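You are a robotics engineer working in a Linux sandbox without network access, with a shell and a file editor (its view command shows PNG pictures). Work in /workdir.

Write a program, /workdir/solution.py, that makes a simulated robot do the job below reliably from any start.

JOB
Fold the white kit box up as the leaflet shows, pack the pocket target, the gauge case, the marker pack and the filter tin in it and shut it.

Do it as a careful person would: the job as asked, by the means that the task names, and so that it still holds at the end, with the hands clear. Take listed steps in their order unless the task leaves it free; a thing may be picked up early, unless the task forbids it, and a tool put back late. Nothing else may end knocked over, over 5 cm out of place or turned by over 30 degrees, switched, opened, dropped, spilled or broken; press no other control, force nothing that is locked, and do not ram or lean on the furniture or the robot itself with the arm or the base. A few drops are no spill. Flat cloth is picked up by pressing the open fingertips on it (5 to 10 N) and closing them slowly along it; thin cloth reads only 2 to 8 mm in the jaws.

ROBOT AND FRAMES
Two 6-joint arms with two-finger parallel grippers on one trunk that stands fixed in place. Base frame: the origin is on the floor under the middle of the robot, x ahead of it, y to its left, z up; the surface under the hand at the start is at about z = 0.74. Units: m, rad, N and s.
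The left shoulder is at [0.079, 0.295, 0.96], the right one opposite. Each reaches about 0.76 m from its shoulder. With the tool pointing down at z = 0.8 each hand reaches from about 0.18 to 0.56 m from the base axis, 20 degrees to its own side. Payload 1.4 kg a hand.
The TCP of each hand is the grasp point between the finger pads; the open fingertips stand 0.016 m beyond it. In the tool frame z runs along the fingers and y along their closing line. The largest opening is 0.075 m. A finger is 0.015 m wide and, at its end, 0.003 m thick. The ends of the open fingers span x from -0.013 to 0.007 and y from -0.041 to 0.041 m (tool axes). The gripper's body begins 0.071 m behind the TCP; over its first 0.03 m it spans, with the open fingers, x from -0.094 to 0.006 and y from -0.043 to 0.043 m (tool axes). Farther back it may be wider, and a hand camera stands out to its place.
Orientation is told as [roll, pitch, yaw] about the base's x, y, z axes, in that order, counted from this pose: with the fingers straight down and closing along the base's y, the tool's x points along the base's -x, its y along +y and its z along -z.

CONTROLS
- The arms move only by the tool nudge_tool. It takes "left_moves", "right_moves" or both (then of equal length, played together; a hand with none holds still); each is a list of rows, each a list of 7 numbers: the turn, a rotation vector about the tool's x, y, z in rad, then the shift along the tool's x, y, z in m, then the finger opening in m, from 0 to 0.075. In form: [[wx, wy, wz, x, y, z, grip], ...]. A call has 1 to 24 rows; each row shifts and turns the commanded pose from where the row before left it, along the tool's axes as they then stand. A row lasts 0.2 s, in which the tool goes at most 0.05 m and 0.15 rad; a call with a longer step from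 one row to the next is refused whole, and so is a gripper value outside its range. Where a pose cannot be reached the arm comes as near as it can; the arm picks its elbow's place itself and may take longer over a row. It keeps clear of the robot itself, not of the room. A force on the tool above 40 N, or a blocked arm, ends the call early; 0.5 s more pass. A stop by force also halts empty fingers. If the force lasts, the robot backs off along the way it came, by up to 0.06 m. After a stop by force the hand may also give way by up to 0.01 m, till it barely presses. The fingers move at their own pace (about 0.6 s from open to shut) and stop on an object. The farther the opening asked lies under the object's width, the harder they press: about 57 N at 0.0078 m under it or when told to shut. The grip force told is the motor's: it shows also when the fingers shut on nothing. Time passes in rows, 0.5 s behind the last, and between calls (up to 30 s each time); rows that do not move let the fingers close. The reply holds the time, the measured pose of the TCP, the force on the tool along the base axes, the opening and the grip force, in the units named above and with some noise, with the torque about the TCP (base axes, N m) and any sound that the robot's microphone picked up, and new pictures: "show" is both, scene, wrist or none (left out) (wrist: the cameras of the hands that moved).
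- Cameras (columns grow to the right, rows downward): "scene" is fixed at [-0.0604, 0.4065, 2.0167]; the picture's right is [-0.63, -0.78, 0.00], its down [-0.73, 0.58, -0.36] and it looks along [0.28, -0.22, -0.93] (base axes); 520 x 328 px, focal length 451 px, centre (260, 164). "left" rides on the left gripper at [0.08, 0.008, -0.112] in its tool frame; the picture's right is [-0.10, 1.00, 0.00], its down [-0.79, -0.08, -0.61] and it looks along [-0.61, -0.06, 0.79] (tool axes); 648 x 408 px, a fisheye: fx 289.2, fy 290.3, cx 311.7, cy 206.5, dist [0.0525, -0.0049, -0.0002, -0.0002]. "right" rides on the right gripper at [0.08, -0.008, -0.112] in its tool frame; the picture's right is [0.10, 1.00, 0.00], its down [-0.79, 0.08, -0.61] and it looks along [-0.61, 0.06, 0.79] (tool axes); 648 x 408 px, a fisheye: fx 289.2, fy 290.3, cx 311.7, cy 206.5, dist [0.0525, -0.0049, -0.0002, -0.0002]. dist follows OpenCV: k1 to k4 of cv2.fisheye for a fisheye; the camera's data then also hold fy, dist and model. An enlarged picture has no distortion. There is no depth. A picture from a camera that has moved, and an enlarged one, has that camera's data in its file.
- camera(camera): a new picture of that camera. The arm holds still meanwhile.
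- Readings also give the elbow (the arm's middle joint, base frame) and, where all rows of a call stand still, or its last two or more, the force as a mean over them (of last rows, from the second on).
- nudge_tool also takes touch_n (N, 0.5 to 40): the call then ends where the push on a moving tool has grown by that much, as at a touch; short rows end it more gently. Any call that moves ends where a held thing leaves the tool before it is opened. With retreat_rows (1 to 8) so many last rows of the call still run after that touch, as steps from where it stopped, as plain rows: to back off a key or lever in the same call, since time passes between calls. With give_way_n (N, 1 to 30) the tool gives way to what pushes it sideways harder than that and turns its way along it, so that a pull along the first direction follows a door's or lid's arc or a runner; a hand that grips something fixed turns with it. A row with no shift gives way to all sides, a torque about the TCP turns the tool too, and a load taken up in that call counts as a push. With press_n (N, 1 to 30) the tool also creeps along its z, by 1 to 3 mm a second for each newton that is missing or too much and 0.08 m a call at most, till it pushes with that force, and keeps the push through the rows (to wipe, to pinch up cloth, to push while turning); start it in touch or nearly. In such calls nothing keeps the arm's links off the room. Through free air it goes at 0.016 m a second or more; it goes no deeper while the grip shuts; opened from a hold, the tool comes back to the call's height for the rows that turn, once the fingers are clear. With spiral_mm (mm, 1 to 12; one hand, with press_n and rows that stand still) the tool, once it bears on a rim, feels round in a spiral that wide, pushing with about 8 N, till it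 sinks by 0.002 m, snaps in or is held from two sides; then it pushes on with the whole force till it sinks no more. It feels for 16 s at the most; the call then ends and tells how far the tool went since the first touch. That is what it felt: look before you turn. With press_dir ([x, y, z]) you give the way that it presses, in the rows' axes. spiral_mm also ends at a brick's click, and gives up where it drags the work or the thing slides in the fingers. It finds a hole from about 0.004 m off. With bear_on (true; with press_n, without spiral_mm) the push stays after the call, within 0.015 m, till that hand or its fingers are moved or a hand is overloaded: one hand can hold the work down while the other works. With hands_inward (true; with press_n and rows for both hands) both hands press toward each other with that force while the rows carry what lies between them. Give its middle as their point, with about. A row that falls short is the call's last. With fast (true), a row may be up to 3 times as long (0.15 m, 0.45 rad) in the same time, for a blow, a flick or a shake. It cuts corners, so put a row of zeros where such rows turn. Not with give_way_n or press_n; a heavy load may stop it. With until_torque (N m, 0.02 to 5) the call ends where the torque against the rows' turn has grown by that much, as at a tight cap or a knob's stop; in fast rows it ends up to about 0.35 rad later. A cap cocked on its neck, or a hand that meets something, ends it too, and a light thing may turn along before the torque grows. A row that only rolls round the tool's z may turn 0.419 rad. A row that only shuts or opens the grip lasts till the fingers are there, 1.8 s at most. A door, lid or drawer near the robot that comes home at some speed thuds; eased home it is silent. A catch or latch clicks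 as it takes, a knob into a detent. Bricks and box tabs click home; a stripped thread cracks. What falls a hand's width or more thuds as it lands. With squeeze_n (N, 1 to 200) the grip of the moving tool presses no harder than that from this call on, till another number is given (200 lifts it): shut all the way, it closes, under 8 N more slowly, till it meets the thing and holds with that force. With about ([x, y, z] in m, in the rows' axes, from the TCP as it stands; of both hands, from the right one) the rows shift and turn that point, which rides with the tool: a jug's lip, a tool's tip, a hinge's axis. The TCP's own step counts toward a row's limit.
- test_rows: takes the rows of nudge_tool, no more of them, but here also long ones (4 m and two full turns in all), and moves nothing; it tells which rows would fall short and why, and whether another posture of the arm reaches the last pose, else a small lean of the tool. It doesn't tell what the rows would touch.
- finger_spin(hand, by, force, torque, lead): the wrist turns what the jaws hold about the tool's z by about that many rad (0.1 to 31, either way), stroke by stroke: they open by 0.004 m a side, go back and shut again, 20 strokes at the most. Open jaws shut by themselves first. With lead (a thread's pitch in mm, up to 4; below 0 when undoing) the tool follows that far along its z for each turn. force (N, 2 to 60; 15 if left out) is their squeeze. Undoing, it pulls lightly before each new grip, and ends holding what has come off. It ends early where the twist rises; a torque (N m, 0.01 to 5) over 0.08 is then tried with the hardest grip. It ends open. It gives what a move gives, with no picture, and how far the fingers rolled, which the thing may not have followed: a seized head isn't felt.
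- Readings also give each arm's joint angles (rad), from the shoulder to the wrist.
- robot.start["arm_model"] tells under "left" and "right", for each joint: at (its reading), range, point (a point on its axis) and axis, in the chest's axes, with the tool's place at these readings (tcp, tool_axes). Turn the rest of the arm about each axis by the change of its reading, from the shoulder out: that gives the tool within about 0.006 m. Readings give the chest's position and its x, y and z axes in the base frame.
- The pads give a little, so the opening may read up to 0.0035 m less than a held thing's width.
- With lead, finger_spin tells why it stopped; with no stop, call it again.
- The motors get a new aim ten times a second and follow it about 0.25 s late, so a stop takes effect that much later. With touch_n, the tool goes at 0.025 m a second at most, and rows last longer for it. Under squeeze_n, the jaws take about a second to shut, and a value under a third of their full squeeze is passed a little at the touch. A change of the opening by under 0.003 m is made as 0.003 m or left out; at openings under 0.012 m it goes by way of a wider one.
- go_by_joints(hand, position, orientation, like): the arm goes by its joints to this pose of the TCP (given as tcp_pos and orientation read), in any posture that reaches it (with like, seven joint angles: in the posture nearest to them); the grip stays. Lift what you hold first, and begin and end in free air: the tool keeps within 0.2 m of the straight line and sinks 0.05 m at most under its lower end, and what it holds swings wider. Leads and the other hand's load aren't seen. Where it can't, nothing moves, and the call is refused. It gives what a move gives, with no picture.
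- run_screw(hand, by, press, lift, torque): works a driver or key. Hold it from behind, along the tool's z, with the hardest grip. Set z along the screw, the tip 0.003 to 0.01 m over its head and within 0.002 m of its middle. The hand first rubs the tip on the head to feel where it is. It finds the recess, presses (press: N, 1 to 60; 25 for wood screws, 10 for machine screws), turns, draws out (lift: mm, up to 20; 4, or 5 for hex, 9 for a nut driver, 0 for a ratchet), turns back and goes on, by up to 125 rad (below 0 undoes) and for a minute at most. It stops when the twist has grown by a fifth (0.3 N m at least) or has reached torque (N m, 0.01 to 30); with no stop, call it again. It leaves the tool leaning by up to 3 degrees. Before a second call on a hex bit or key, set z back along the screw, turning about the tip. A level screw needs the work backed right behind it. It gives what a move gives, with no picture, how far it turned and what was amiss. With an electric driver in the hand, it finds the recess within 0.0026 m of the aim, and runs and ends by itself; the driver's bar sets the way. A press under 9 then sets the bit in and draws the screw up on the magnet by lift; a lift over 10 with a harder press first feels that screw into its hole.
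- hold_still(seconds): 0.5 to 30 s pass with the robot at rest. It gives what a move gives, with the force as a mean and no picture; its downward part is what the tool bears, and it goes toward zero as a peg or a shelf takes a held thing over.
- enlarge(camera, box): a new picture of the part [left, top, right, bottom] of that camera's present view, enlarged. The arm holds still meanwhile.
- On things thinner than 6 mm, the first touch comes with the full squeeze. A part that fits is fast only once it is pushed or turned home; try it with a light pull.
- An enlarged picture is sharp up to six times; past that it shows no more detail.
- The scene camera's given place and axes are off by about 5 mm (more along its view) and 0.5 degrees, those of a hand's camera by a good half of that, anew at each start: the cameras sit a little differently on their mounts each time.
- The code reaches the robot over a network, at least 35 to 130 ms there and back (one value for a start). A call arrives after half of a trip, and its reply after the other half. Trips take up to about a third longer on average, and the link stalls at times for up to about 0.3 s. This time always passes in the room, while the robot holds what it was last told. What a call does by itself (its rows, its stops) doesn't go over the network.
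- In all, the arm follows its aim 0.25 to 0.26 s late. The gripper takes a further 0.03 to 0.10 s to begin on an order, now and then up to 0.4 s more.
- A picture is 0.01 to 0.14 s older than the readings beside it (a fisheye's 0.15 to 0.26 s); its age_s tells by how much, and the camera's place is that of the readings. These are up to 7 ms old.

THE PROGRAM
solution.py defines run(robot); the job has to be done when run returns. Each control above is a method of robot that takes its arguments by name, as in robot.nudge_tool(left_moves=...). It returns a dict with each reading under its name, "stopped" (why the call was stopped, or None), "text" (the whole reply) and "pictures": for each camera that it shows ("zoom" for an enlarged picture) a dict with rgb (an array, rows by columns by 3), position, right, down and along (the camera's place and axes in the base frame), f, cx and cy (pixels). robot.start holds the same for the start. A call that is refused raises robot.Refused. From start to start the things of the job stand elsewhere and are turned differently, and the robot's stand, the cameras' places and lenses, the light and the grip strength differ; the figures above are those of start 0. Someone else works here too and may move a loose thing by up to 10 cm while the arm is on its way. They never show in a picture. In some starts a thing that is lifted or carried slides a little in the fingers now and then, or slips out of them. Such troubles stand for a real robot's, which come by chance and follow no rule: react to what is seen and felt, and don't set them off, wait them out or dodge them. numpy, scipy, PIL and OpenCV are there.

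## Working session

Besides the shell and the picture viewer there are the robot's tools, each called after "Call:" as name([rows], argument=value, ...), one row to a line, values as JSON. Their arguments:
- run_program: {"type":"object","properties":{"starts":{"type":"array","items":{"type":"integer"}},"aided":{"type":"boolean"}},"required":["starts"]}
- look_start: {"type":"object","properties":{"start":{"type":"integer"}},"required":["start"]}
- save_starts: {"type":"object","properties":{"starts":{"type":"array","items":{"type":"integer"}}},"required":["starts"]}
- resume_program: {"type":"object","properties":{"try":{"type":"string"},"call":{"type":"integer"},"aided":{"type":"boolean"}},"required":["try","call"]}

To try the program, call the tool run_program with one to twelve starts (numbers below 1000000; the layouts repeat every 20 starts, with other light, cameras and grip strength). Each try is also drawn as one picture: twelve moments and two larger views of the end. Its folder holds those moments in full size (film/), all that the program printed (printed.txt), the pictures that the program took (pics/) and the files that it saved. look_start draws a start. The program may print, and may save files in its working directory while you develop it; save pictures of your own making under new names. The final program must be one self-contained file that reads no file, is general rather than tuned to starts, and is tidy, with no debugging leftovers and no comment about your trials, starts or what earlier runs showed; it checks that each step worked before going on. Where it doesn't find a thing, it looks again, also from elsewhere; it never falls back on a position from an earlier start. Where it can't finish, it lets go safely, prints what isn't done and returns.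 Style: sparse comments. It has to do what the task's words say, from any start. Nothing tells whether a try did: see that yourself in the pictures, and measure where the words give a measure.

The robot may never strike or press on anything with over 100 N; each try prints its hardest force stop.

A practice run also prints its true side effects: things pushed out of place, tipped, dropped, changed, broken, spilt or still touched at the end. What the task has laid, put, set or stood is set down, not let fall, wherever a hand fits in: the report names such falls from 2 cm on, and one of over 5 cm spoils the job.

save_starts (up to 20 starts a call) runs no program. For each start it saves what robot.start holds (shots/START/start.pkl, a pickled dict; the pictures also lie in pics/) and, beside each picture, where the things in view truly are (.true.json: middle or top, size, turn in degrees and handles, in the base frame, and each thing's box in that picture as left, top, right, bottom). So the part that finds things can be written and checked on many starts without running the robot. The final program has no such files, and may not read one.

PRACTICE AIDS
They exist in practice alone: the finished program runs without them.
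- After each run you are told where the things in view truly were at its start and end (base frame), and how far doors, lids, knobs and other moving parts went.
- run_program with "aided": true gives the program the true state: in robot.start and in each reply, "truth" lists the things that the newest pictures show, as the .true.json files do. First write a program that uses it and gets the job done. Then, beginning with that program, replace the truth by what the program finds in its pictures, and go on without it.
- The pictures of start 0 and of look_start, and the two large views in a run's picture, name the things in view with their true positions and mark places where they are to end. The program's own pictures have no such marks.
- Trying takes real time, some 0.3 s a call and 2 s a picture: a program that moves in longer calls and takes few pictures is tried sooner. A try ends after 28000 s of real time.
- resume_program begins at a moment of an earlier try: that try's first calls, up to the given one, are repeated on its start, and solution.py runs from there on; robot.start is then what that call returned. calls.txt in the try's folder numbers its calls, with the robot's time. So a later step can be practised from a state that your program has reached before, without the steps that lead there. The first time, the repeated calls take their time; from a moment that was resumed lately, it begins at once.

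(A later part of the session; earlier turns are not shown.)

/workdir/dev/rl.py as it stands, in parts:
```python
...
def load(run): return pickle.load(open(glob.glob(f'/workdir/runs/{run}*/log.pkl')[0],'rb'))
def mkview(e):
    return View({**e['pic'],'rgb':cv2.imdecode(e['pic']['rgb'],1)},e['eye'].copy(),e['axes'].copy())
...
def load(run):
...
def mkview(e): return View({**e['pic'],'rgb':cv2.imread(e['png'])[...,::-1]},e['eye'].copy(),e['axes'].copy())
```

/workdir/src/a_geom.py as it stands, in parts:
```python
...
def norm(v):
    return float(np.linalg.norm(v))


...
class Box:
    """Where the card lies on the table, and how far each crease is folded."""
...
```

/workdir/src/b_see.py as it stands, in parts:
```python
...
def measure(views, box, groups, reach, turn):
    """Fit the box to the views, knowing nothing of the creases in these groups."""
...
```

```bash
cd /workdir; sed -n 1,300p src/e_job.py
```

```text
# ---------------------------------------------------------------- the job

LEFT, NEAR = np.array([0.0, 1, 0]), np.array([-1.0, 0, 0])


class Job(Folder):

    def __init__(self, robot):
        super().__init__(robot)
        self.goods, self.taken_from, self.set_down, self.work = {}, None, None, None
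        self.looked, self.seen, self.too_flat, self.seatings = None, [], 12, 0

    def repeat(self, what, times, step, *arguments):
        """Call a step, which looks and acts, until it finds its work done."""
        self.setbacks = 0
        for _ in range(times):
            try:
                if step(*arguments):
                    return
            except Fault as fault:
                self.setbacks += 1
                self.recover(fault)
        raise Unfinished(what)

    def recover(self, fault):
        """Set down what is carried, let go and lift the hands; work farther out if the arm was cramped."""
        if "robot's body" in str(fault) and self.work is not None:
            self.work = self.spot(self.work[0] + 0.02, *self.work[1:])
        if self.taken_from and self.right.opening > 0.03:
            with suppress(Fault):
                p, R = self.taken_from
                above = [(np.r_[at[:2], TABLE + 0.08], axes) for at, axes in (self.right.aim(), (p, R))]
                self.line(self.right, above + [(p, R)], rest=1)
        self.taken_from = None
        for _ in range(4):
            with suppress(Fault):
                self.release(self.left)
                if self.right.tip()[0][2] < TABLE + 0.1:
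                    self.park(self.left)
                    self.release(self.right)
                return

    def release(self, arm):
        height = arm.tip()[0][2] - TABLE
        if arm.opening > max(arm.grip, 0.001) and arm.squeeze > 5 or height < 0.1 and not arm.push.any():
            self.set_grip(arm, min(OPEN, arm.opening + 0.02), loose=True, squeeze_n=200)
        self.rise(arm, max(0.11, height + 0.03 * (height < 0.25)))

    def parking(self, arm):
        p = np.array([0.28, -0.25, 0.93] if arm is self.right else [0.3, 0.52, 1.0])
        return p, arm.upright(p)

    def park(self, arm):
        if arm.tip()[0][2] < TABLE + 0.09 or arm.push.any():
            self.rise(arm)
        self.swing(arm, *self.parking(arm))
        return True

    def make_room(self, arm, p):
        other = self.right if arm is self.left else self.left
        if norm((other.tip()[0] - p)[:2]) < 0.24:
            self.park(other)

    def hold(self, X, Y, force):
        """Keep the card down with the right hand."""
        if not self.right.push.any():
            p = self.box.at(X, Y, 3)
            self.make_room(self.right, p)
            self.press(self.right, p, self.right.upright(p, 25), force)

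    # -- looking

    def view(self, arm, tip=None, R=None, grip=OPEN):
        if tip is not None:
            self.swing(arm, tip, R, grip=grip, rest=1, show='wrist')
        state = arm.state()
        view = View(self.reply['pictures'][arm.name], *arm.camera(state, arm.errors))
        view.arm, view.state = arm, state
        return view

    def views(self, arm, X, Y, height):
        """Three views of a point of the box, with the hand turned three ways."""
        height = max(height, self.box.rim()[0][:, 2].max() - TABLE + 0.05)
        views, target = [], self.box.at(X, Y)
        self.make_room(arm, target)
        for spin in (0, 75, -75):
            tools = (arm.facing(target, lean, spin) for lean in range(5, 51, 5))
            if pose := next(filter(arm.reaches, ((target + R[:, 2] * height / R[2, 2], R) for R in tools)), None):
                views.append(self.view(arm, *pose))
        return views or [self.view(arm, *self.parking(arm))]

    def estimate(self, views, groups, reach, turn, share):
        fit = measure(views, self.box, groups, reach, turn)
        return fit.box if fit.share > share else None

    def look(self, arm, X, Y, *groups):
        """Measure the box and these creases, from higher up and more widely where it is not found."""
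        if self.looked == (self.reply['time_s'], arm.name, X, Y):
            return self.box
        for aim, height, *search in (((X, Y), 0.15, 0.06, 12, 0.6), ((0, Y / 2), 0.2, 0.2, 45, 0.5),
                                     ((0, 0), 0.26, 0.5, 180, 0.35)):
            self.seen = self.views(arm, *aim, height)
            if box := self.estimate(self.seen, groups, *search):
                self.box, self.looked = box, (self.reply['time_s'], arm.name, X, Y)
                return box
        raise Unfinished('the box is not to be seen')

    def learn(self, view, shots, spans):
        """Add a view of the flat blank to an arm's calibration."""
        arm, box = view.arm, self.box
        fit = Fit([view], box, spans, 1e-5, {}, (0.02, 0.06))
        if fit.share < 0.7:
            return False
        Q = np.kron(np.eye(2), box.R)
        covariance = Q.T @ fit.covariance[3:, 3:] @ Q + np.diag(np.repeat([0.0005, 0.0015], 3) ** 2)
        shots.append((view.state, (view.eye - box.at(0, 0)) @ box.R, box.R.T @ view.axes,
                      np.linalg.inv(np.linalg.cholesky(covariance))))
        self.box = box.moved(calibrate(arm, shots, box.pose, fixed=arm is self.right))
        return True

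    def find(self, arm, places, seen):
        """Look down from these places till the flat blank shows; gives the arm's first calibration shots."""
        shots, known = [], self.box
        for x, y in places:
            p = np.array([x, y, 0.96])
            view = self.view(arm, p, arm.upright(p))
            seen.append(view)
            self.box = locate([view], known, [], *((1, 180) if arm is self.left else (0.12, 15)))
            fit = Fit([view], self.box, (25, 15, 8, 4), 1e-5, {}, (0.02, 0.06))
            if fit.hit.sum() > 150 and fit.share > 0.8:
                if arm is self.right:
                    Q = known.R @ self.box.R.T
                    view.eye, view.axes = known.at(0, 0) + Q @ (view.eye - self.box.at(0, 0)), Q @ view.axes
                    self.box = known
                if self.learn(view, shots, (4, 3)):
                    return shots
        raise Unfinished('the flat box is not to be seen')

    def calibrate(self, arm, shots, seen, centre):
        for k, (dx, dy, z, lean, sway, spin) in enumerate((
                (0, 0.03, 0.13, 0, 0, 0), (-0.06, 0.06, 0.06, 0, 0, -80), (0.06, 0.02, 0.06, 20, 0, -70),
                (-0.06, 0.1, 0.07, 0, 20, 80), (0.04, 0.11, 0.06, 15, -20, 70), (0, -0.06, 0.07, 30, 0, 0),
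                (0.04, 0.12, 0.06, 10, 15, 0))):
            p = np.array([centre[0] + dx, centre[1] + dy, TABLE + z])
            R = arm.facing(p, lean, spin, sway)
            if arm.reaches((p, R)):
                seen.append(self.view(arm, p, R, OPEN * (k % 2 == 0)))
                self.learn(seen[-1], shots, (40, 25, 15, 8, 4, 3) if len(shots) < 3 else (15, 8, 4, 3))
        if len(shots) < 5:
            raise Unfinished('the flat box is not seen well enough')
        self.rise(arm, 0.15)

    def get_bearings(self):
        """Find the blank, calibrate both arms on it and map the free part of the mat."""
        left, right, seen = self.left, self.right, []
        self.park(right)
        shots = self.find(left, ((0.34, 0.2), (0.42, 0.25), (0.3, 0.35), (0.38, 0.05)), seen)
        x, y = self.box.pose[:2]
        self.calibrate(left, shots, seen, (np.clip(x, 0.36, 0.44), np.clip(y, 0.16, 0.3)))
        for p in np.array([(0.42, 0.3, 0.95), (0.4, 0.55, 0.95), (0.25, 0.5, 0.97)]):
            seen.append(self.view(left, p, left.upright(p, 10 * (p[0] > 0.3))))
        shots = self.find(right, ((0.36, -0.1), (0.42, 0), (0.3, -0.2)), seen)
        self.calibrate(right, shots, seen, (0.35, np.clip(y - 0.25, -0.08, -0.03)))
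        seen.append(self.view(right, *self.parking(right)))
        self.map_table(seen)
        self.spy(seen[-1:], None)
        return True

    def survey(self):
        self.repeat('the table is not surveyed', 4, self.get_bearings)

    def map_table(self, views):
        free = self.box.cuts(self.box.at(0, 0, 5000), GROUND.reshape(-1, 3)).reshape(GROUND.shape[:2])
        mat = np.zeros_like(free)
        for view in views:
            view.eye, view.axes = view.arm.camera(view.state, view.arm.errors)
            mat |= view.shows(narrow(view.mat, 3), GROUND) & (np.linalg.norm(GROUND - view.eye, axis=-1) < 0.55)
        x, y = GROUND[:, 0, 0], GROUND[0, :, 1]
        self.table_edge = np.percentile(x[mat[:, (y > 0.3) & (y < 0.6)].argmax(0)], 20)
        free = narrow(widen(free | mat, 5), 5) | (x < self.table_edge + 0.02)[:, None]
        self.room = (distance_transform_edt(free) - distance_transform_edt(~free)) * CELL

    def crowding(self, box):
        """By how much the card comes too near to other things, or its base to the table's edge."""
        return max(0, 0.015 - self.room_at(box.rim()[0][::4]).min()) + max(0, self.table_edge + 0.1 - box.pose[0])

    def spot(self, x, y, yaw):
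        """The free place for the box nearest to this pose."""
        def cost(pose):
            return 2 * abs(pose[0] - x) + pose[1] + 20 * self.crowding(self.box.moved(pose))
        poses = product(np.arange(0.38, 0.435, 0.01), y + np.arange(0, 0.075, 0.01), [yaw])
        return np.array(min(poses, key=cost))

    # -- sides and ears

    def grip_on(self, name):
        """Where on a side's edge the hand works best, its camera's side, and how far it can lever there."""
        best, s, flat = (None, None, 0), 1 if name == 'sideR' else -1, self.box.bent(**{name: 0})
        for Y in (-10, -55, 35):
            for side in (self.box.way(0, -1), self.box.way(0, 1)):
                edge = (s * 139, Y)
                pose, first, last = self.lever_poses(flat, name, edge, side)
                ready = all(map(self.left.reaches, (pose(first, 0.006, 26, 6), pose(first, 0.006, 12, 1), pose(first, above=0.07))))
                on_table = self.box.at(s * 80, Y)[0] > self.table_edge + 0.01
                if ready and on_table and min(last, 39) > best[2]:
                    best = edge, side, min(last, 39)
        return best

    def bring_near(self):
        """Push a far blank toward the robot by its far edge."""
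        arm, box = self.left, self.look(self.left, 0, 0)
        if max(self.grip_on(name)[2] for name in ('sideL', 'sideR')) >= 33:
            return True
        R = tool(box.way(-sin(30), 0, -cos(30)), box.way(1, 0))
        p, way = box.at(-150, 60, 2), box.way(1, 0)
        self.swing(arm, p + (UP + way * 0.6) * 0.07, R, grip=OPEN)
        self.line(arm, [(p + UP * 0.004, R), (p, R, OPEN, -UP * 3)], step=0.015, rest=1)
        far = np.clip(box.pose[0] - 0.43, 0.03, 0.12)
        self.line(arm, [(p + way * far, R, OPEN, way * 2 - UP * 3)], step=0.008, rest=1)
        self.line(arm, [(p + way * (far - 0.005) + UP * 0.005, R)])
        self.box = box.moved(box.pose + way * (far - 0.008))
        self.rise(arm)

    def placed(self, distance, degrees):
        off = self.box.pose - self.work
        return norm(off[:2]) < distance and abs(wrap(off[2])) < degrees

    def astray(self):
        """Whether the box has wandered too far; after a setback a little is too far."""
        return not (self.placed(0.015, 5) if self.setbacks else self.placed(0.04, 10))

    def place(self, wall):
        """Carry the box to its working place by a standing side."""
        arm, box = self.left, self.look(self.left, 0, 0, wall)
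        if self.placed(0.015, 5):
            return True
        if self.right.push.any():
            self.park(self.right)
        c = box.crease(wall, (139 if wall == 'sideR' else -139, 45))
        p, R = c.point + c.way(box[wall]) * 0.0265, tool(-UP, box.way(0, 1))
        if not (arm.reaches((p, R)) and arm.reaches((p + UP * 0.06, R))):
            R = tool(-UP, box.way(0, -1))
        path = [(*pose, 0.005) for pose in (box.pose, *self.turn_path(), self.work)]
        self.swing(arm, p + UP * 0.06, R, grip=0.04)
        self.line(arm, [(p, R)], rest=1)
        self.set_grip(arm, 0, rest=3, squeeze_n=200)
        self.carry(path + [(*self.work, 0)])
        self.let_go(arm)

    def pinch(self, name, edge, side):
        """Take a panel in the fingers, or first lever it up where it lies too flat for that."""
        if self.box[name] < self.too_flat:
            self.too_flat = 12
            return self.lever(name, edge, side)
        r = self.take(name, edge, side)
        self.too_flat = 12 if r else 22
        return r

    def side(self, name):
        box = self.look(self.left, 0, 0, name, 'fear' + name[-1], 'bear' + name[-1])
        placed = self.placed(0.06, 12)
        if box[name] > 85:
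            return True
        edge, side, _ = self.grip_on(name)
        other = 'sideL' if name == 'sideR' else 'sideR'
        if box[other] > 70 > box[name] and (edge is None or self.astray()):
            self.place(other)
            return False
        if edge is None:
            raise Unfinished('a side is out of reach')
        if box[name] > 72 and placed:
            self.crush(name, edge, NEAR, 156)
        elif r := self.pinch(name, edge, side):
            if not self.placed(0.015, 5):
                self.carry([(*self.work, 0)], self.left.push[3:] * 0.7)
                side = self.box.R @ box.R.T @ side
            self.flatten(name, edge, side, r, 20, 8)

    def sides(self):
        self.repeat('the flat box is out of reach', 4, self.bring_near)
        self.work = self.spot(0.39, 0.32, 180)
        ease = {name: self.grip_on(name)[2] - 60 * abs(norm((self.box.at(X, 0) - self.left.base)[:2]) - 0.39)
                for name, X in (('sideL', -139), ('sideR', 139))}
        for name in sorted(ease, key=ease.get, reverse=True):
            self.repeat('a side does not stand', 20, self.side, name)
            self.repeat('the box does not stay in place', 4, self.place, name)

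    def ear(self, name):
        self.hold(0, 316, 9)
        angle = self.look(self.left, 0, -40 if name[0] == 'f' else 20, 'side' + name[-1], name)[name]
        if 83 < angle < 100:
            return True
        if self.astray():
            self.place('sideR')
        else:
            self.swing_ear(name, *((68, 1) if angle > 90 else (155, 8) if angle < 60 else (162, 8)))

    def ears(self):
        for name in ('fearL', 'fearR', 'bearR', 'bearL'):
            self.repeat('an ear does not stay in', 10, self.ear, name)
```

```bash
cd /workdir; sed -n 301,610p src/e_job.py
```

```text
    # -- the front wall

    def front(self):
        self.hold(0, 316, 9)
        box, edge = self.look(self.left, 0, -80, 'front roll'), (15, -187.1)
        if box['front'] > 80 and (self.heard.count('click') > 1 or self.seatings > 2):
            self.box = box.bent(front=90, roll=180)
            return True
        if box['front'] < 70:
            self.heard, self.seatings = '', 0
        if self.astray():
            self.place('sideR')
        elif box['front'] > 30:
            self.roll_in()
            self.seat_tabs()
            self.seatings += 1
        elif r := self.pinch('roll', edge, box.way(1, 0)):
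            self.raise_front(edge[0], r)

    def front_wall(self):
        self.repeat('the tabs of the front wall are not in', 20, self.front)
        self.repeat('the right hand is not clear', 3, self.park, self.right)

    # -- the lid

    def turn_path(self):
        """Poses that turn the box about its middle, with the lid passing the robot's side."""
        if abs(wrap(self.box.pose[2] - self.work[2])) < 45:
            return []
        yaws = np.linspace(self.box.pose[2] % 360, 0, 9)

        def poses(x, y):
            return [(x + 0.118 * sin(yaw) - 0.04 * sin(yaw), y - 0.118 * cos(yaw), yaw) for yaw in yaws]

        def cost(centre):
            crowding = max(self.crowding(self.box.moved(pose)) for pose in poses(*centre))
            return 2 * abs(centre[0] - 0.375) + centre[1] + 20 * crowding

        return poses(*min(((x, y) for x in np.arange(0.345, 0.43, 0.015) for y in np.arange(0.36, 0.5, 0.03)), key=cost))

    def turn_round(self):
        self.work = self.spot(0.39, 0.07, 0)
        self.repeat('the box is not turned round', 4, self.place, 'sideR')

    def tuck(self, name, edge, side, least):
        """Crease a wing or the flap of the lid till it rests beyond an angle."""
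        angle = self.look(self.left, 0, 240, name)[name]
        if angle > least:
            return True
        if self.astray():
            self.place('sideR')
        elif angle > 70:
            self.crush(name, edge, NEAR, 162)
        elif r := self.pinch(name, edge, side):
            if name == 'flap':
                self.overfold(name, edge, side, r, 128)
            else:
                self.flatten(name, edge, side, r, 10)

    def lid_creases(self):
        for name, X in (('wingR', 126.4), ('wingL', -126.4)):
            self.repeat('a wing does not stand', 16, self.tuck, name, (X, 230), self.box.way(0, 1), 89.5)
        self.repeat('the flap does not stand', 16, self.tuck, 'flap', (0, 335.8), self.box.way(-1, 0), 55)

    def back(self):
        if self.look(self.left, 0, 110, 'back lid', 'flap')['back'] < 10 and not self.placed(0.015, 5):
            self.place('sideR')
            return False
        self.hold(0, 0, 10)
        self.lift_lid()
        self.park(self.left)
        self.rise(self.right)
        return self.look(self.right, 0, 0, 'back lid')['back'] > 28

    def back_wall(self):
        self.repeat('the back wall is not up', 6, self.back)

    # -- packing

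    def spy(self, views, name, among=GOODS):
        """Note the goods that these views show; gives the named one if it is there."""
        def best(find, what):
            return max((find(view, what) for view in views), key=lambda found: found[0])[1]

        seen = {other: best(find_good, other) for other in among}
        if name == 'pocket target' and not seen[name] and self.setbacks:
            seen[name] = best(find_face_down, self.box)
        self.goods.update({other: good for other, good in seen.items() if good})
        return seen.get(name)

    def seek(self, name):
        """Look for a good where it was last seen, then all over the right hand's part of the table."""
        arm, known = self.right, [self.goods[name].foot[:2]] if name in self.goods else []
        before_box = self.box.at(-20, -160)[:2]
        for xy in known + [before_box, (0.42, -0.22), (0.3, -0.15), (0.52, -0.15), (0.3, -0.38), (0.5, -0.38)]:
            p = np.r_[xy, TABLE + 0.15]
            if good := self.spy([self.view(arm, p, arm.upright(p, 10))], name):
                return good

    def topple(self, X):
        """Draw the fingertips away from both faces of the front wall, so that a good that leans there lies down."""
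        arm, box = self.right, self.box
        R = box.R @ DOWN
        for Y, away in ((-67, 32), (-100, -32)):
            self.swing(arm, box.at(X, Y, 100), R, grip=0)
            for Z in range(66, 29, -6):
                self.line(arm, [(box.at(X, Y, Z), R)], rest=1)
                if box.local(arm.tip()[0])[2] > Z + 3:
                    break
            self.line(arm, [(box.at(X, Y + k * away, Z), R) for k, Z in ((1, 30), (2, 30), (2, 90))], step=0.008)

    def packed(self, good):
        """Whether it lies on the base, clear of where the wings and the flap come down."""
        X, Y, Z = self.box.local(good.outline).T
        return np.abs(X).max() < 81 and -68 < Y.min() and Y.max() < 86 and Z[0] < 10

    def wall_gap(self, points, back=86.5):
        X, Y, _ = self.box.local(points).T
        return np.abs(np.max([np.abs(X) - 91.5, -81 - Y, Y - back], 0)).min() * MM - 0.003

    def gap(self, points, name=None):
        """How far these points are from the box's walls and from the goods but the named one."""
        return min([self.wall_gap(points)] + [good.gap(points) for good in self.goods.values() if good.name != name])

    def finger_room(self, good, turn):
        """The good's width across this turn from its own yaw, and the free space beside it there."""
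        R, width = good.R @ about(UP, turn), good.size[0 if turn % 180 == 90 else 1]
        # The fingers are thin at their ends, but thick at the height of the walls.
        points = np.array([good.foot + R @ [x, y * (width / 2 + out), 0]
                           for out in (0.004, 0.009, 0.014, 0.019) for x in (-0.012, 0, 0.012) for y in (-1, 1)])
        return width, min(self.gap(points[:6], good.name), self.wall_gap(points, 105)) + 0.004

    def free_place(self, name, turn):
        """The good laid in the box, as near to its own place as the others allow."""
        def laid(shift):
            return Good(name, self.box.at(*GOODS[name][1] + shift, 3), self.box.pose[2] - turn)

        def cost(shift):
            good = laid(shift)
            tight = max(0, 0.006 - self.gap(good.outline, name)) + max(0, 0.012 - self.finger_room(good, turn)[1]) / 6
            return norm(shift) * MM + 30 * tight + (not self.packed(good))

        shifts = np.mgrid[-96:97:8, -64:65:8].reshape(2, -1).T
        return laid(np.zeros(2) if cost(np.zeros(2)) == 0 else min(shifts, key=cost))

    def plan_pick(self, good):
        """Fingertip poses at the good and at its place, the good's width and the opening to come with."""
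        def merit(turn):
            width, room = self.finger_room(good, turn)
            return min(room, 0.012) - width / 4 + 0.002 * cos(good.yaw + turn - self.box.pose[2])

        for turn in sorted(range(0, 360, 30 if good.name == 'filter tin' else 90), key=merit, reverse=True):
            (width, room), place = self.finger_room(good, turn), self.free_place(good.name, turn)
            for spare, lean in product((0.03, 0.006 * self.setbacks), (0, 5, 10, 15, 20, 25, 30, 35, -5, -10)):
                poses = [(g.foot + UP * 0.0055, g.R @ about(UP, turn) @ about(LEFT, -lean) @ DOWN) for g in (good, place)]
                if all(self.right.reaches((p + UP * up + self.right.outward(p) * out, R))
                       for p, R in poses for up in (0, 0.08) for out in (spare, -spare / 2)):
                    return *poses, width, min(OPEN, width + 2 * np.clip(room - 0.006, 0.003, 0.008))
        raise Unfinished(f'the {good.name} is out of reach')

    def reach_for(self, good):
        """Come down over a good by steps; gives the plan if the good is still there at the last look."""
        arm, plan = self.right, self.plan_pick(good)
        for height in (0.065, 0.028):
            (p, R), _, _, grip = plan
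            if height > 0.05:
                self.swing(arm, p + UP * 0.08, R, grip=grip)
            self.line(arm, [(p + UP * height, R, grip)], rest=1, show='wrist', squeeze_n=200)
            before, good = good, self.spy([self.view(arm)], good.name, [good.name])
            if not good and self.setbacks and height < 0.05:
                break
            if not good or norm(good.foot - before.foot) > 0.012:
                return None
            plan = self.plan_pick(good)
        return plan if norm(rotvec(plan[0][1] @ R.T)) < 0.3 else None

    def way_in(self, p, R, q, Q, half):
        """Waypoints that stay low, but pass the front wall with enough to spare for a slide in the fingers."""
        (X0, Y0, _), (X, Y, _) = self.box.local(p), self.box.local(q)
        way = [(-125 - half, 46), (-104 - half, 80), (half - 70, 80), (min(Y, half - 58), 46), (Y, 46)]
        way = way[4 if abs(X0) < 91 and abs(Y0) < 83 else 0 if Y0 < way[0][0] else 2:]
        return [(self.box.at(X0, Y0, way[0][1]), R)] + [(self.box.at(X, Y, Z), Q) for Y, Z in way]

    def put(self, name):
        arm = self.right
        self.look(arm, -15, -45)
        if not self.placed(0.05, 15):
            self.place('sideR')
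            return False
        good = self.spy(self.seen, name) or self.seek(name)
        if not good and self.setbacks > 3:
            raise Unfinished(f'the {name} is not to be seen')
        if not good:
            self.topple(GOODS[name][1][0])
            raise Fault(f'the {name} was not lying flat')
        if self.packed(good) and (self.set_down == name or self.setbacks > 4):  # what fell in is set down anew
            return True
        if not (plan := self.reach_for(good)):
            return self.rise(arm)
        (p, R), (q, Q), width, grip = plan
        self.line(arm, [(p + UP * 0.022, R, grip), (p, R)], step=0.008, rest=1)
        if arm.tip()[0][2] > p[2] + 0.009:
            raise Fault(f'the fingers do not get down to the {name}')
        self.set_grip(arm, 0, rest=5, squeeze_n=25)
        if abs(arm.opening - width + 0.001) > 0.005:
            raise Fault(f'the {name} is not in the fingers')
        self.taken_from = p, R
        self.line(arm, self.way_in(p, R, q, Q, width / 2 / MM), step=0.025)
        self.line(arm, [(q + UP * 0.012, Q), (q, Q)], step=0.015, rest=2)
        if norm(arm.tip()[0] - q) > 0.016:
            raise Fault(f'the {name} has come down on something')
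        self.taken_from, self.set_down, self.goods[name] = None, name, Good(name, q - UP * 0.0055, 0)
        self.set_grip(arm, arm.opening + 0.012, loose=True)
        self.line(arm, [(q + UP * 0.075, Q)], squeeze_n=200)

    def pack(self):
        for name in GOODS:
            self.repeat(f'the {name} is not in the box', 12, self.put, name)

    # -- shutting

    def leaning(self, toward_lid, toward_robot):
        R = tool(self.box.way(0, -sin(toward_lid), -cos(toward_lid)), self.box.way(-1, 0))
        return about(R[:, 1] * np.sign(np.cross(R[:, 1], R[:, 2]) @ self.box.way(1, 0)), toward_robot) @ R

    def on_lid(self, deg, S=135, newtons=1.2, gap=0.0):
        """The left fingertip on the lid's outer face, S from its crease, with the lid at this slope."""
        back = min(deg, 90)
        off = 27 * np.tan(np.radians(max(0, 67 - deg))) + np.interp(deg, (100, 150), (5, 3)) + gap
        p, R = self.box.bent(back=back, lid=deg - back).on('lid', 0, 134.7 + S, -off)
        return p, self.leaning(np.interp(deg, (100, 160), (35, 25)), 25), 0, R[:, 2] * newtons

    def lower_lid(self):
        """Push the lid over with the left fingertip, while the right holds the base down as long as it has room."""
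        left, right, box = self.left, self.right, self.box
        first = min(box['back'] + box['lid'], 155)
        finger = np.array([box.at(X, Y) for X, Y in ((-8, 0), (8, 0), (-11, -20), (17, -20))])
        lane = max(range(-30, 31, 2), key=lambda X: self.gap(finger + box.way(X, 0) * MM))
        if first < 100:
            self.press(right, box.at(lane, -3), self.leaning(-42, 10), 10)
        else:
            self.park(right)
        p, R, *_ = self.on_lid(first, gap=25)
        self.swing(left, p + box.way(0, 0.02, 0.03), R, grip=0)
        self.line(left, [self.on_lid(first, newtons=0, gap=15)], rest=1)
        if first < 100:
            self.line(left, [self.on_lid(deg) for deg in np.linspace(first, 120, 12)], rest=1)
            p, R = right.tip()[0], right.aim()[1]
            self.line(right, [(p, R, 0, -UP * 2), (box.at(lane, -30, 45), R), (box.at(0, -60, 70), R),
                              (box.at(0, -150, 85), R)])
        self.swing(right, box.at(0, -150, 86), self.leaning(-30, 15), grip=0)
        stages = (122, 135), (130, 130), (140, 120), (150, 110), (160, 110)
        self.line(left, [self.on_lid(deg, S, 160 / S) for deg, S in stages if deg > first], step=0.01, rest=1)

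    def tuck_flap(self):
        """Push the flap in past the front wall with the right fingertip while the left lowers the lid."""
        left, right, box, R = self.left, self.right, self.box, self.leaning(-30, 15)
        self.line(right, [(box.at(0, -120, 86), R)], rest=1)
        lead, sink = np.zeros(3), 0.0
        for deg, down, Y, Z, inward, times in ((160, 1.5, -94, 82, 1, 1), (160, 2, -84, 78, 3, 1), (160, 2.5, -76, 75, 4.5, 1),
                                               (160, 2.5, -71, 74, 5, 5), (164, 2.5, -73, 63, 5, 3),
                                               (168, 2.5, -75, 53, 5, 3), (173, 5, -78, 53, 4, 1)):
            p, Q, _, force = self.on_lid(deg, 110, down)
            for _ in range(times):
                self.play({left: left.plan([(p + UP * sink, Q, 0, force - box.way(0, 0.35 * inward))], step=0.004, rest=1),
                           right: right.plan([(box.at(0, Y, Z) + lead, R, 0, box.way(0, inward))], step=0.006, rest=1)})
                miss = box.at(0, Y, Z) - right.tip()[0]
                lead, sink = lead + miss * [0.8, 0.8, 0.6], sink + 0.6 * (p - left.tip()[0])[2]
                if norm(miss) < 0.003:
                    break
        self.line(right, [(box.at(0, -82, 58), R), (box.at(0, -125, 75), R)])
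        for deg, down in ((177, 5), (180, 7)):
            self.line(left, [self.on_lid(deg, 110, down)], step=0.004, rest=2)

    def lid(self):
        box = self.look(self.right, 0, 0, 'back lid')
        if box['back'] + box['lid'] > 172:
            return True
        if not self.placed(0.05, 15) and box['back'] < 60:
            self.place('sideR')
            return False
        self.lower_lid()
        self.tuck_flap()
        self.rise(self.left)
        self.park(self.left)

    def shut(self):
        self.repeat('the lid is not shut', 8, self.lid)
        for arm in self.arms:
            self.repeat(f'the {arm.name} hand is not clear', 3, self.park, arm)

    STEPS = (survey, sides, ears, front_wall, turn_round, lid_creases, back_wall, pack, shut)


def run(robot):
    job = Job(robot)
    try:
        for step in job.STEPS:
            step(job)
    except (Fault, Unfinished) as trouble:
        job.recover(trouble)
        print('Not done:', trouble)
```

```bash
cd /workdir/dev; cat rl.py; echo ------; cat w4.py; echo ------; cat mk2.py; ls ../runs | tail -15; nproc
```

```text
import pickle,glob,sys,numpy as np,cv2
G={'__name__':'x'}
exec('\n\n'.join(open(f).read() for f in sorted(glob.glob('/workdir/src/*.py'))),G); globals().update({k:v for k,v in G.items() if k!='__name__'})
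np.set_printoptions(suppress=True,linewidth=200,precision=2)
def load(run): return pickle.load(open(glob.glob(f'/workdir/runs/{run}*/log.pkl')[0],'rb'))
def mkview(e):
    return View({**e['pic'],'rgb':cv2.imdecode(e['pic']['rgb'],1)},e['eye'].copy(),e['axes'].copy())
def draw(e,v,box,span=3):
    im=cv2.imdecode(e['pic']['rgb'],1)[...,::-1].copy()
    pts,own,g,st=v.edges(box,NAMES,span); off,clear=peaks(st,span); uv=v.pixels(pts)
    for p,o,c in zip(uv,off,clear): cv2.circle(im,tuple(int(round(x)) for x in p),1,(0,255,0) if c and abs(o)<1.5 else (255,0,0) if c else (0,0,255),-1)
    return im
def load(run):
    d=glob.glob(f'/workdir/runs/{run}*')[0]; L=pickle.load(open(d+'/log.pkl','rb')); V=[e for e in L if e['tag']=='view']
    P=sorted(p for p in glob.glob(d+'/pics/*.png') if not p.split('/')[-1].startswith('000'))
    import json
    pos=np.array([json.load(open(p[:-3]+'json')).get('position',[9,9,9]) for p in P])
    k=0
    for e in V:
        while np.abs(pos[k]-e['pic']['position']).max()>2e-4 or e['arm'] not in P[k]: k+=1
        e['png']=P[k]; k+=1
    return L
def mkview(e): return View({**e['pic'],'rgb':cv2.imread(e['png'])[...,::-1]},e['eye'].copy(),e['axes'].copy())
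------
from rl import *
import os,sys
from multiprocessing import Pool
def one(d):
    L=load(d); out={}; bad=[]
    for e in L:
        if e['tag']!='look' or not any(k in e['where'] for k in sys.argv[2].split(',')): continue
        vs=[mkview(L[i]) for i in e['ids']]; tb=Box(e['T']['box']+e['T']['boff'],e['T']['ang'])
        f=measure(vs,Box(*e["prior"]),*e["args"][:3]); b=f.box; dp=b.pose-tb.pose; dp[2]=wrap(dp[2])
        k=e['where'].split('.')[-1][:4]+L[e['ids'][0]]['arm'][0]; names=[n for g in e['args'][0] for n in g.split()]
        err={n:b[n]-tb[n] for n in names}
        if 'lid' in err: err={'bl':err['lid']+err['back'],**{n:v for n,v in err.items() if n=='flap'}}
        out.setdefault(k,[]).append((f.share,norm(dp[:2])*1e3,max([abs(v) for v in err.values()]+[0])))
    return d[-3:]+' '+' '.join(f'{k}:{min(x[0] for x in v)*100:.0f}/{max(x[1] for x in v):.0f}/{max(x[2] for x in v):.0f}' for k,v in out.items())
with Pool(2) as p:
    for r in p.map(one,['115_start'+k for k in sys.argv[1].split(',')],1): print(r)
------
# mk2.py [final] [truth=1] [upto=step] [from=run:step] [exp=file]
import sys,glob,base64,re
A=dict((a.split('=')+[1])[:2] for a in sys.argv[1:]); src='\n\n'.join(open(f).read() for f in sorted(glob.glob('/workdir/src/*.py')))
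if 'final' not in A:
    if 'from' in A:
        run,step=A.pop('from').split(':'); d=glob.glob(f'/workdir/runs/{run}*')[0]; A['after']=step
        A['state']=base64.b64encode(open(f'{d}/state_{step}.pkl','rb').read()).decode()
        print(d.split('/')[-1],re.findall(f'== saved {step} at call (\\d+)',open(d+'/say.txt').read()))
    src+=open('/workdir/dev/ov.py').read()+(open(f'/workdir/dev/{A["exp"]}.py').read() if 'exp' in A else '')+f'\nCFG={A!r}\n'
open('/workdir/solution.py','w').write(src); compile(src,'s','exec')
115_start166
115_start169
116_start164
117_start147
117_start170
117_start171
117_start173
117_start174
117_start175
117_start176
117_start177
117_start182
117_start184
117_start186
117_start192
2
```

```bash
cd /workdir/dev; cat > w5.py <<'E'
from rl import *
import os,sys
from multiprocessing import Pool
def one(d):
    L=load(d); out=[]
    for e in L:
        if e['tag']!='look' or not e['where'].endswith('lid') : continue
        tb=Box(e['T']['box']+e['T']['boff'],e['T']['ang'])
        r=f"T {tb['back']:.0f}+{tb['lid']:.0f} f{tb['flap']:.0f}"
        for groups in (e['args'][0],('back lid','flap')):
            vs=[mkview(L[i]) for i in e['ids']]
            f=measure(vs,Box(*e["prior"]),groups,*e["args"][1:3]); b=f.box; dp=b.pose-tb.pose
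            r+=f" | sh {f.share:.2f} n{f.hit.sum()} d{norm(dp[:2])*1e3:.0f} {b['back']:.0f}+{b['lid']:.0f} f{b['flap']:.0f}"
        out.append(d[-3:]+' '+r)
    return '\n'.join(out)
with Pool(2) as p:
    for r in p.map(one,sorted(x.split('/')[-1] for x in glob.glob('/workdir/runs/117_*')),1): print(r)
E
time python3 w5.py
```

```text
147 T 40+-0 f50 | sh 0.80 n662 d3 43+-3 f51 | sh 0.80 n662 d3 43+-3 f51
147 T 40+94 f85 | sh 0.79 n531 d2 87+96 f50 | sh 0.87 n583 d2 87+98 f67
170 T 39+-0 f49 | sh 0.89 n702 d1 41+-2 f52 | sh 0.89 n700 d2 41+-1 f51
170 T 90+95 f85 | sh 0.81 n574 d4 87+96 f49 | sh 0.88 n563 d4 88+97 f76
171 T 39+-0 f50 | sh 0.89 n680 d2 40+-1 f51 | sh 0.88 n671 d2 40+-1 f50
171 T 90+95 f85 | sh 0.80 n557 d3 86+97 f48 | sh 0.88 n594 d2 86+98 f67
173 T 39+-0 f49 | sh 0.88 n688 d2 40+-1 f51 | sh 0.88 n686 d2 41+-2 f52
173 T 90+94 f86 | sh 0.58 n403 d15 92+91 f51 | sh 0.58 n402 d15 90+92 f47
173 T 90+94 f86 | sh 0.58 n401 d16 92+91 f51 | sh 0.58 n401 d16 90+92 f47
174 T 40+-0 f50 | sh 0.90 n705 d3 41+-1 f51 | sh 0.91 n735 d3 40+-1 f51
174 T 90+95 f85 | sh 0.81 n566 d4 86+97 f49 | sh 0.89 n622 d4 87+99 f66
175 T 39+-0 f49 | sh 0.88 n680 d4 40+-0 f48 | sh 0.89 n682 d4 40+-0 f48
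175 T 88+95 f85 | sh 0.81 n553 d4 85+97 f46 | sh 0.85 n571 d4 86+98 f65
176 T 40+-0 f51 | sh 0.89 n709 d4 41+-2 f53 | sh 0.88 n697 d4 42+-2 f53
176 T 90+95 f85 | sh 0.81 n583 d4 88+96 f50 | sh 0.88 n620 d4 89+97 f67
177 T 40+-0 f50 | sh 0.92 n755 d3 41+-1 f52 | sh 0.92 n753 d3 41+-1 f52
177 T 88+95 f85 | sh 0.80 n534 d3 88+95 f50 | sh 0.88 n578 d3 89+95 f68
182 T 39+-0 f49 | sh 0.91 n710 d3 41+-1 f49 | sh 0.91 n711 d3 40+-1 f48
182 T 88+95 f85 | sh 0.79 n520 d5 87+96 f49 | sh 0.88 n590 d5 87+96 f67
184 T 39+-0 f49 | sh 0.77 n609 d3 42+-3 f52 | sh 0.77 n606 d2 42+-3 f54
184 T 90+95 f85 | sh 0.80 n566 d4 87+96 f49 | sh 0.80 n515 d4 85+100 f68
186 T 40+-0 f50 | sh 0.90 n691 d1 40+0 f50 | sh 0.90 n691 d1 40+0 f50
186 T 90+95 f85 | sh 0.78 n475 d1 86+97 f48 | sh 0.84 n416 d1 86+100 f68
192 T 39+-0 f52 | sh 0.88 n687 d1 40+-1 f53 | sh 0.87 n685 d1 40+-1 f53
192 T 90+94 f85 | sh 0.81 n533 d1 89+94 f50 | sh 0.84 n538 d1 89+94 f68
real	2m54.546s
user	5m32.472s
sys	0m0.424s
```

```bash
cd /workdir/dev; cat ov.py; cat ft.py; cat dryall.sh; cat ed.py
```

```text
# ======== development overlay
import pickle,sys,base64,traceback,time,zlib
LOG=[]
SHORT={'right side':'sideR','left side':'sideL','right front ear':'fearR','left front ear':'fearL','right back ear':'bearR','left back ear':'bearL','front wall':'front','wall top':'top','inner wall':'inner','back wall':'back','lid':'lid','lid flap':'flap','right lid wing':'wingR','left lid wing':'wingL'}
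GOODN=('pocket target','gauge case','marker pack','filter tin')
def say(*a): LOG.append(dict(tag='say',t=' '.join(str(np.round(x,1)) if isinstance(x,(np.ndarray,float)) else str(x) for x in a)))
def I(v): return '['+' '.join(f'{x:.0f}' for x in v)+']'
def felt(a):
    p,R,P,A=a.chain.forward(a.q); lag=a.friction(a.q)
    return np.linalg.lstsq(np.cross(A,p+R@TIP-P)/(STIFFNESS*lag)[:,None],(a.asked-a.q)/lag-a.lead,rcond=None)[0]
class Spy:
    def __init__(s,robot): s._r=robot; s.start=robot.start; s.Refused=robot.Refused; s.n=0
    def __getattr__(s,name):
        def f(**k):
            r=getattr(s._r,name)(**k); s.n+=1
            return r
        return f
def where():
    f=sys._getframe(2); out=[]
    while f:
        if f.f_code.co_name not in ('call','play','line','repeat','run','<module>','look','estimate','<lambda>','views','main') and 'solution' in f.f_code.co_filename: out.append(f.f_code.co_name)
        f=f.f_back
    return '.'.join(out[:2][::-1])
class Dev(Job):
    T=None
    def note_truth(s,r):
        if s.T is None: s.T=dict(ang={},goods={},box=None,boff=np.zeros(3),tilt=0)
        T=s.T; ch=[]
        for t in r.get('truth',[]):
            k=SHORT.get(t['name'][14:])
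            if k and 'now' in t:
                if abs(t['now']-T.setdefault('shown',{}).get(k,0))>1.5: T['shown'][k]=t['now']; ch.append(f'{k}={t["now"]:.0f}')
                T['ang'][k]=t['now']
            elif t['name']=='white kit box':
                b=np.r_[t['centre'][:2],t['yaw']]
                if T['box'] is None or norm((b-T.get('sb',b))[:2])>.0015 or abs(wrap(b[2]-T.get('sb',b)[2]))>1.5 or abs(t.get('tilt',0)-T['tilt'])>1: ch.append(f'BOX{I(b*[1e3,1e3,1])}'+(f't{t["tilt"]}' if t.get('tilt') else '')); T['sb']=b
                T['box']=b; T['tilt']=t.get('tilt',0)
            elif t['name'] in GOODN:
                g=np.r_[t['centre'],t.get('yaw',0),t.get('tilt',0)]; o=T['goods'].get(t['name'])
                if o is not None and norm((g-o)[:3])>.002: ch.append(t['name'][:5]+I(g*[1e3,1e3,1e3,1,1]))
                T['goods'][t['name']]=g
        return ' '.join(ch)
    def call(s,control,**k):
        if not hasattr(s,'rng'): s.rng=np.random.default_rng(int(CFG.get('seed',0))+int(1e4*abs(sum(s.robot.start['right_tcp_pos']))))
        try:
            mv=[a for a in s.arms if a.name+'_moves' in k]; w=where()
            pr=float(CFG.get('chaos',0))*(8 if re.search('roll_in|seat_tabs|lower_lid|tuck_flap|lift_lid|raise_front',w) else 1)*(s.robot.n>24)
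            if mv and 'show' not in k and s.rng.random()<pr and not w.startswith('recover'):
                n=s.rng.integers(1,len(k[mv[0].name+'_moves'])+1); k=dict(k); cmd={a:a.command for a in s.arms}; G={a:a.grip for a in s.arms}
                for a in mv:
                    k[a.name+'_moves']=k[a.name+'_moves'][:n]; p,R=a.command
                    for m in k[a.name+'_moves']: p,R=p+R@m[3:6],R@matrix(m[:3])
                    cmd[a]=p,R; G[a]=m[6]
                r=Job.call(s,control,**k); rows={}
                for a in s.arms:
                    (p,R),(q,Q)=cmd[a],read_pose(r,a.name); rows[a.name+'_moves']=[]
                    for f in (.5,1):
                        d,w_=R.T@(q-p)*f,rotvec(R.T@Q)*f; d*=min(1,.049/max(norm(d),1e-9)); w_*=min(1,.148/max(norm(w_),1e-9))
                        rows[a.name+'_moves'].append([*map(float,w_),*map(float,d),float(np.clip(G[a],0,OPEN))]); p,R=p+R@d,R@matrix(w_)
                s.note_truth(r); keep={a.name+x:r[a.name+x] for a in s.arms for x in('_tcp_pos','_orientation')}
                r=Job.call(s,control,**rows); r=s.reply={**r,**keep,'stopped':r['stopped'] or f'stopped in row {n}: CHAOS'}
            else: r=Job.call(s,control,**k)
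        except Fault as e: say('REFUSED',control,e); raise
        s.pend=(where(),[a for a in s.arms if a.name+'_moves' in k],s.note_truth(r),control)
        if control!='nudge_tool': s.trace()
        return r
    def trace(s):
        if not getattr(s,'pend',None): return
        w,arms,ch,control=s.pend; s.pend=None; r=s.reply; b=s.box or Box([0,0,0]); t=f'  {s.robot.n} {w}'
        for a in arms:
            (p,R),(q,Q)=a.tip(),a.aim(); t+=f' {a.name[0].upper()}{I(b.local(p))} e{I((p-q)@b.R/MM)} F{I(felt(a)@b.R)} w{I(np.degrees(rotvec(R@Q.T)@b.R))} o{a.opening/MM:.1f}/{a.squeeze:.0f}'
        bad=r['stopped'] or next((x for x in r['text'].split('\n') if 'out of reach' in x),'')
        say(t,ch,r.get('heard') or '',('!! '+bad[:150]) if bad else '')
    def play(s,*a,**k):
        try: Job.play(s,*a,**k)
        finally: s.trace()
    def line(s,arm,wp,*a,**k):
        fr=sys._getframe(1)
        if CFG.get('drop') and s.taken_from and fr.f_code.co_name=='put' and k.get('step')==.025 and fr.f_locals['name'] not in s.__dict__.setdefault('dropped',[]) and s.rng.random()<float(CFG['drop']):
            s.dropped.append(fr.f_locals['name']); X=s.box.local(wp[-1][0])[0]; Y=s.rng.uniform(*eval(CFG.get('ys','-100,-62'))); Q=wp[-1][1]
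            rows=arm.plan(wp,step=.025,rest=3); i=next(i for i,r in enumerate(rows) if s.box.local(arm.true_pose(arm.state(r[0]),arm.errors)[0])[1]>Y)
            s.play({arm:[(q,g if j<i else .06,F) for j,(q,g,F) in enumerate(rows[:i+2]+rows[i+1:i+2]*3)]},loose=True); s.set_grip(arm,0,rest=4,loose=True); raise Fault(f'DROP {Y:.0f}')
        return Job.line(s,arm,wp,*a,**k)
    def recover(s,fault):
        say('FAULT',s.robot.n,where(),str(fault)[:200],[f.name for f in traceback.extract_tb(fault.__traceback__)][1:5]); Job.recover(s,fault)
        s.nf=getattr(s,'nf',0)+1
        if s.nf==int(CFG.get('strict',99)): raise Unfinished('strict')
    def repeat(s,what,times,*a): return Job.repeat(s,what,min(times,int(CFG.get('times',99))),*a)
    def view(s,arm,*a,**k):
        v=Job.view(s,arm,*a,**k); c=s.reply['pictures'][arm.name]
        v.id=len(LOG); LOG.append(dict(tag='view',n=s.robot.n,where=where(),arm=arm.name,pic={**c,'rgb':cv2.imencode('.jpg',c['rgb'],[cv2.IMWRITE_JPEG_QUALITY,95])[1]},eye=v.eye,axes=v.axes,tip=arm.tip(),opening=arm.opening,T=pickle.loads(pickle.dumps(s.T))))
        return v
    def true_box(s): return Box(s.T['box']+s.T['boff'],s.T['ang'])
    def estimate(s,views,*a,**k):
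        e=dict(tag='look',n=s.robot.n,where=where(),ids=[v.id for v in views],args=a,kw=k,prior=(s.box.pose,s.box.angles),T=pickle.loads(pickle.dumps(s.T))); LOG.append(e)
        aided=s.T['box'] is not None
        if CFG.get('truth'): b=s.true_box(); msg=''
        else:
            t0=time.time(); b=Job.estimate(s,views,*a,**k); msg=f'{time.time()-t0:.1f}s'
            if b is None: say('look',s.robot.n,e['where'],'NOT FOUND'); return b
            if aided:
                t=s.true_box(); d=b.pose-t.pose; d[2]=wrap(d[2])
                msg+=f' ERR {I(d*[1e3,1e3,1])} '+' '.join(f'{n}{b[n]-t[n]:+.0f}' for n in NAMES[1:] if abs(b[n]-t[n])>3)
        e['got']=(b.pose,b.angles)
        say('look',s.robot.n,e['where'],I(b.pose*[1e3,1e3,1]),' '.join(f'{n}={b[n]:.0f}' for n in NAMES[1:] if abs(b[n]-s.box[n])>2.5),msg)
        return b
    def spy(s,view,name,*more):
        if CFG.get('truth'):
            for k,g in s.T['goods'].items(): s.goods[k]=Good(k,np.r_[g[:2]+s.T['boff'][:2],g[2]-GOODS[k][0][2]/2e3],g[3]+90)
            return s.goods.get(name)
        g=Job.spy(s,view,name,*more); msg=''
        if g and name in s.T['goods']:
            t=s.T['goods'][name]; msg=f'ERR {I((g.foot+UP*g.size[2]/2-t[:3]-np.r_[s.T["boff"][:2],0])*1e3)} {(g.yaw-t[3]+45)%90-45:.0f}'
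        if name: say('spy',s.robot.n,name[:6],(I(g.foot*1e3),g.yaw) if g else None,msg)
        return g
    def map_table(s,views):
        Job.map_table(s,views)
        if s.T['box'] is not None: s.T['boff']=s.box.pose-s.T['box']; s.T['boff'][2]=wrap(s.T['boff'][2])
        LOG.append(dict(tag='map',room=s.room,box=s.box.pose)); say('edge',s.table_edge*1e3,'boff',s.T['boff']*[1e3,1e3,1])
    def save(s,name):
        d={k:v for k,v in s.__dict__.items() if k not in('seen','rng','robot','reply','arms','left','right','box','pend')}
        d['goods']={k:(g.foot,g.yaw) for k,g in s.goods.items()}; d['box']=(s.box.pose,s.box.angles); d['n']=s.robot.n
        d['arms']=[({k:v for k,v in a.__dict__.items() if k!='chain'},a.chain.__dict__) for a in s.arms]
        open(f'state_{name}.pkl','wb').write(zlib.compress(pickle.dumps(d))); say('== saved',name,'at call',s.robot.n,f't={s.reply["time_s"]:.0f}')
def restore(blob,spy):
    d=pickle.loads(zlib.decompress(blob)); s=Dev.__new__(Dev); s.robot=spy; s.reply=spy.start; spy.n=d.pop('n'); arms=[]
    for ad,cd in d.pop('arms'):
        a=Arm.__new__(Arm); a.droop=0.; a.__dict__.update(ad); a.chain=Chain.__new__(Chain); a.chain.__dict__.update(cd); arms.append(a)
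    s.__dict__.update(d); s.box=Box(*s.box); s.taken_from=s.set_down=None; s.looked=None; s.too_flat=12; s.setbacks=0; s.seatings=0; s.nf=0; s.goods={k:Good(k,*g) for k,g in d.get('goods',{}).items()}; s.arms=tuple(arms); s.left,s.right=arms
    return s
def run(robot):
    np.set_printoptions(suppress=True); spy=Spy(robot); names=[f.__name__ for f in Job.STEPS]
    if CFG.get('state'): s=restore(base64.b64decode(CFG['state']),spy)
    else: s=Dev(spy); s.note_truth(robot.start)
    try:
        if 'main' in globals() and CFG.get('state'): main(s)
        else:
            for n in names[names.index(CFG['after'])+1 if CFG.get('after') else 0:names.index(CFG.get('upto','shut'))+1]:
                getattr(s,n)(); s.save(n)
            if 'main' in globals(): main(s)
        say('END ok',' '.join(f'{k}={v:.0f}' for k,v in s.T['ang'].items()))
    except (Fault,Unfinished) as e:
        say('END FAILED',s.robot.n,repr(e)[:200],[f.name for f in traceback.extract_tb(e.__traceback__)][1:6])
        Job.recover(s,e); print('Not done:',e)
    except Exception: say('END CRASH',traceback.format_exc()[-700:])
    pickle.dump(LOG,open('log.pkl','wb')); open('say.txt','w').write('\n'.join(e['t'] for e in LOG if e['tag']=='say')+'\n')
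import glob,re,sys,pickle,numpy as np
for f in sorted(glob.glob(f'/workdir/runs/{sys.argv[1]}*/say.txt')):
    L=open(f).read().split('\n'); out=[]; looks={}
    for i,l in enumerate(L):
        if l.startswith('look'): k=l.split()[2].split('.')[0][:5]; looks[k]=looks.get(k,0)+1
        if 'NOT FOUND' in l: out.append('NF')
        if l.startswith('FAULT'):
            p=L[i-1]; m=re.search(r'(\S+) [LR]\[(\S+) (\S+) (\S+)\]',p); k=0
            while m and m[1] in L[i-2-k]: k+=1
            why='F40' if '40 N' in l else 'blk' if 'blocked' in l else 'body' if "body" in l else 'left' if 'left the tool' in l else l.split(None,3)[3][:25]
            out.append(f"{l.split()[1]}:{m[1].split('.')[-1] if m else '?'}#{k}@{m[2] if m else ''},{m[3] if m else ''}:{why}")
    T=[e for e in pickle.load(open(f[:-7]+'log.pkl','rb')) if 'T' in e][-1]['T']; g=''
    if T['box'] is not None:
        a=np.radians(T['box'][2]); R=np.array([[np.cos(a),np.sin(a)],[-np.sin(a),np.cos(a)]])
        g=' '.join('%.0f,%.0f'%tuple(R@(T['goods'][n][:2]-T['box'][:2])*1e3) for n in ('pocket target','gauge case','marker pack','filter tin'))
    print(f.split('/')[-2][-3:],'/'.join(map(str,looks.values())),g,'|',' '.join(out))
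cd /workdir/dev; (./py dry2.py ${1:-shut} 0 1 2 3 4 5 6 7 8 9 > /tmp/d1.txt 2>&1 & ./py dry2.py ${1:-shut} 10 11 12 13 14 15 16 17 18 19 > /tmp/d2.txt 2>&1; wait); cat /tmp/d1.txt /tmp/d2.txt | uniq | fold -w 220 | head -30
def sub(f,a,b,n=1):
    f={'a':'a_geom','b':'b_see','c':'c_arm','d':'d_fold','e':'e_job'}.get(f,'../dev/'+f); f=f'/workdir/src/{f}.py'
    s=open(f).read(); assert s.count(a)>=1,(f,a); assert n==0 or s.count(a)==n,(f,a,s.count(a)); open(f,'w').write(s.replace(a,b))
```

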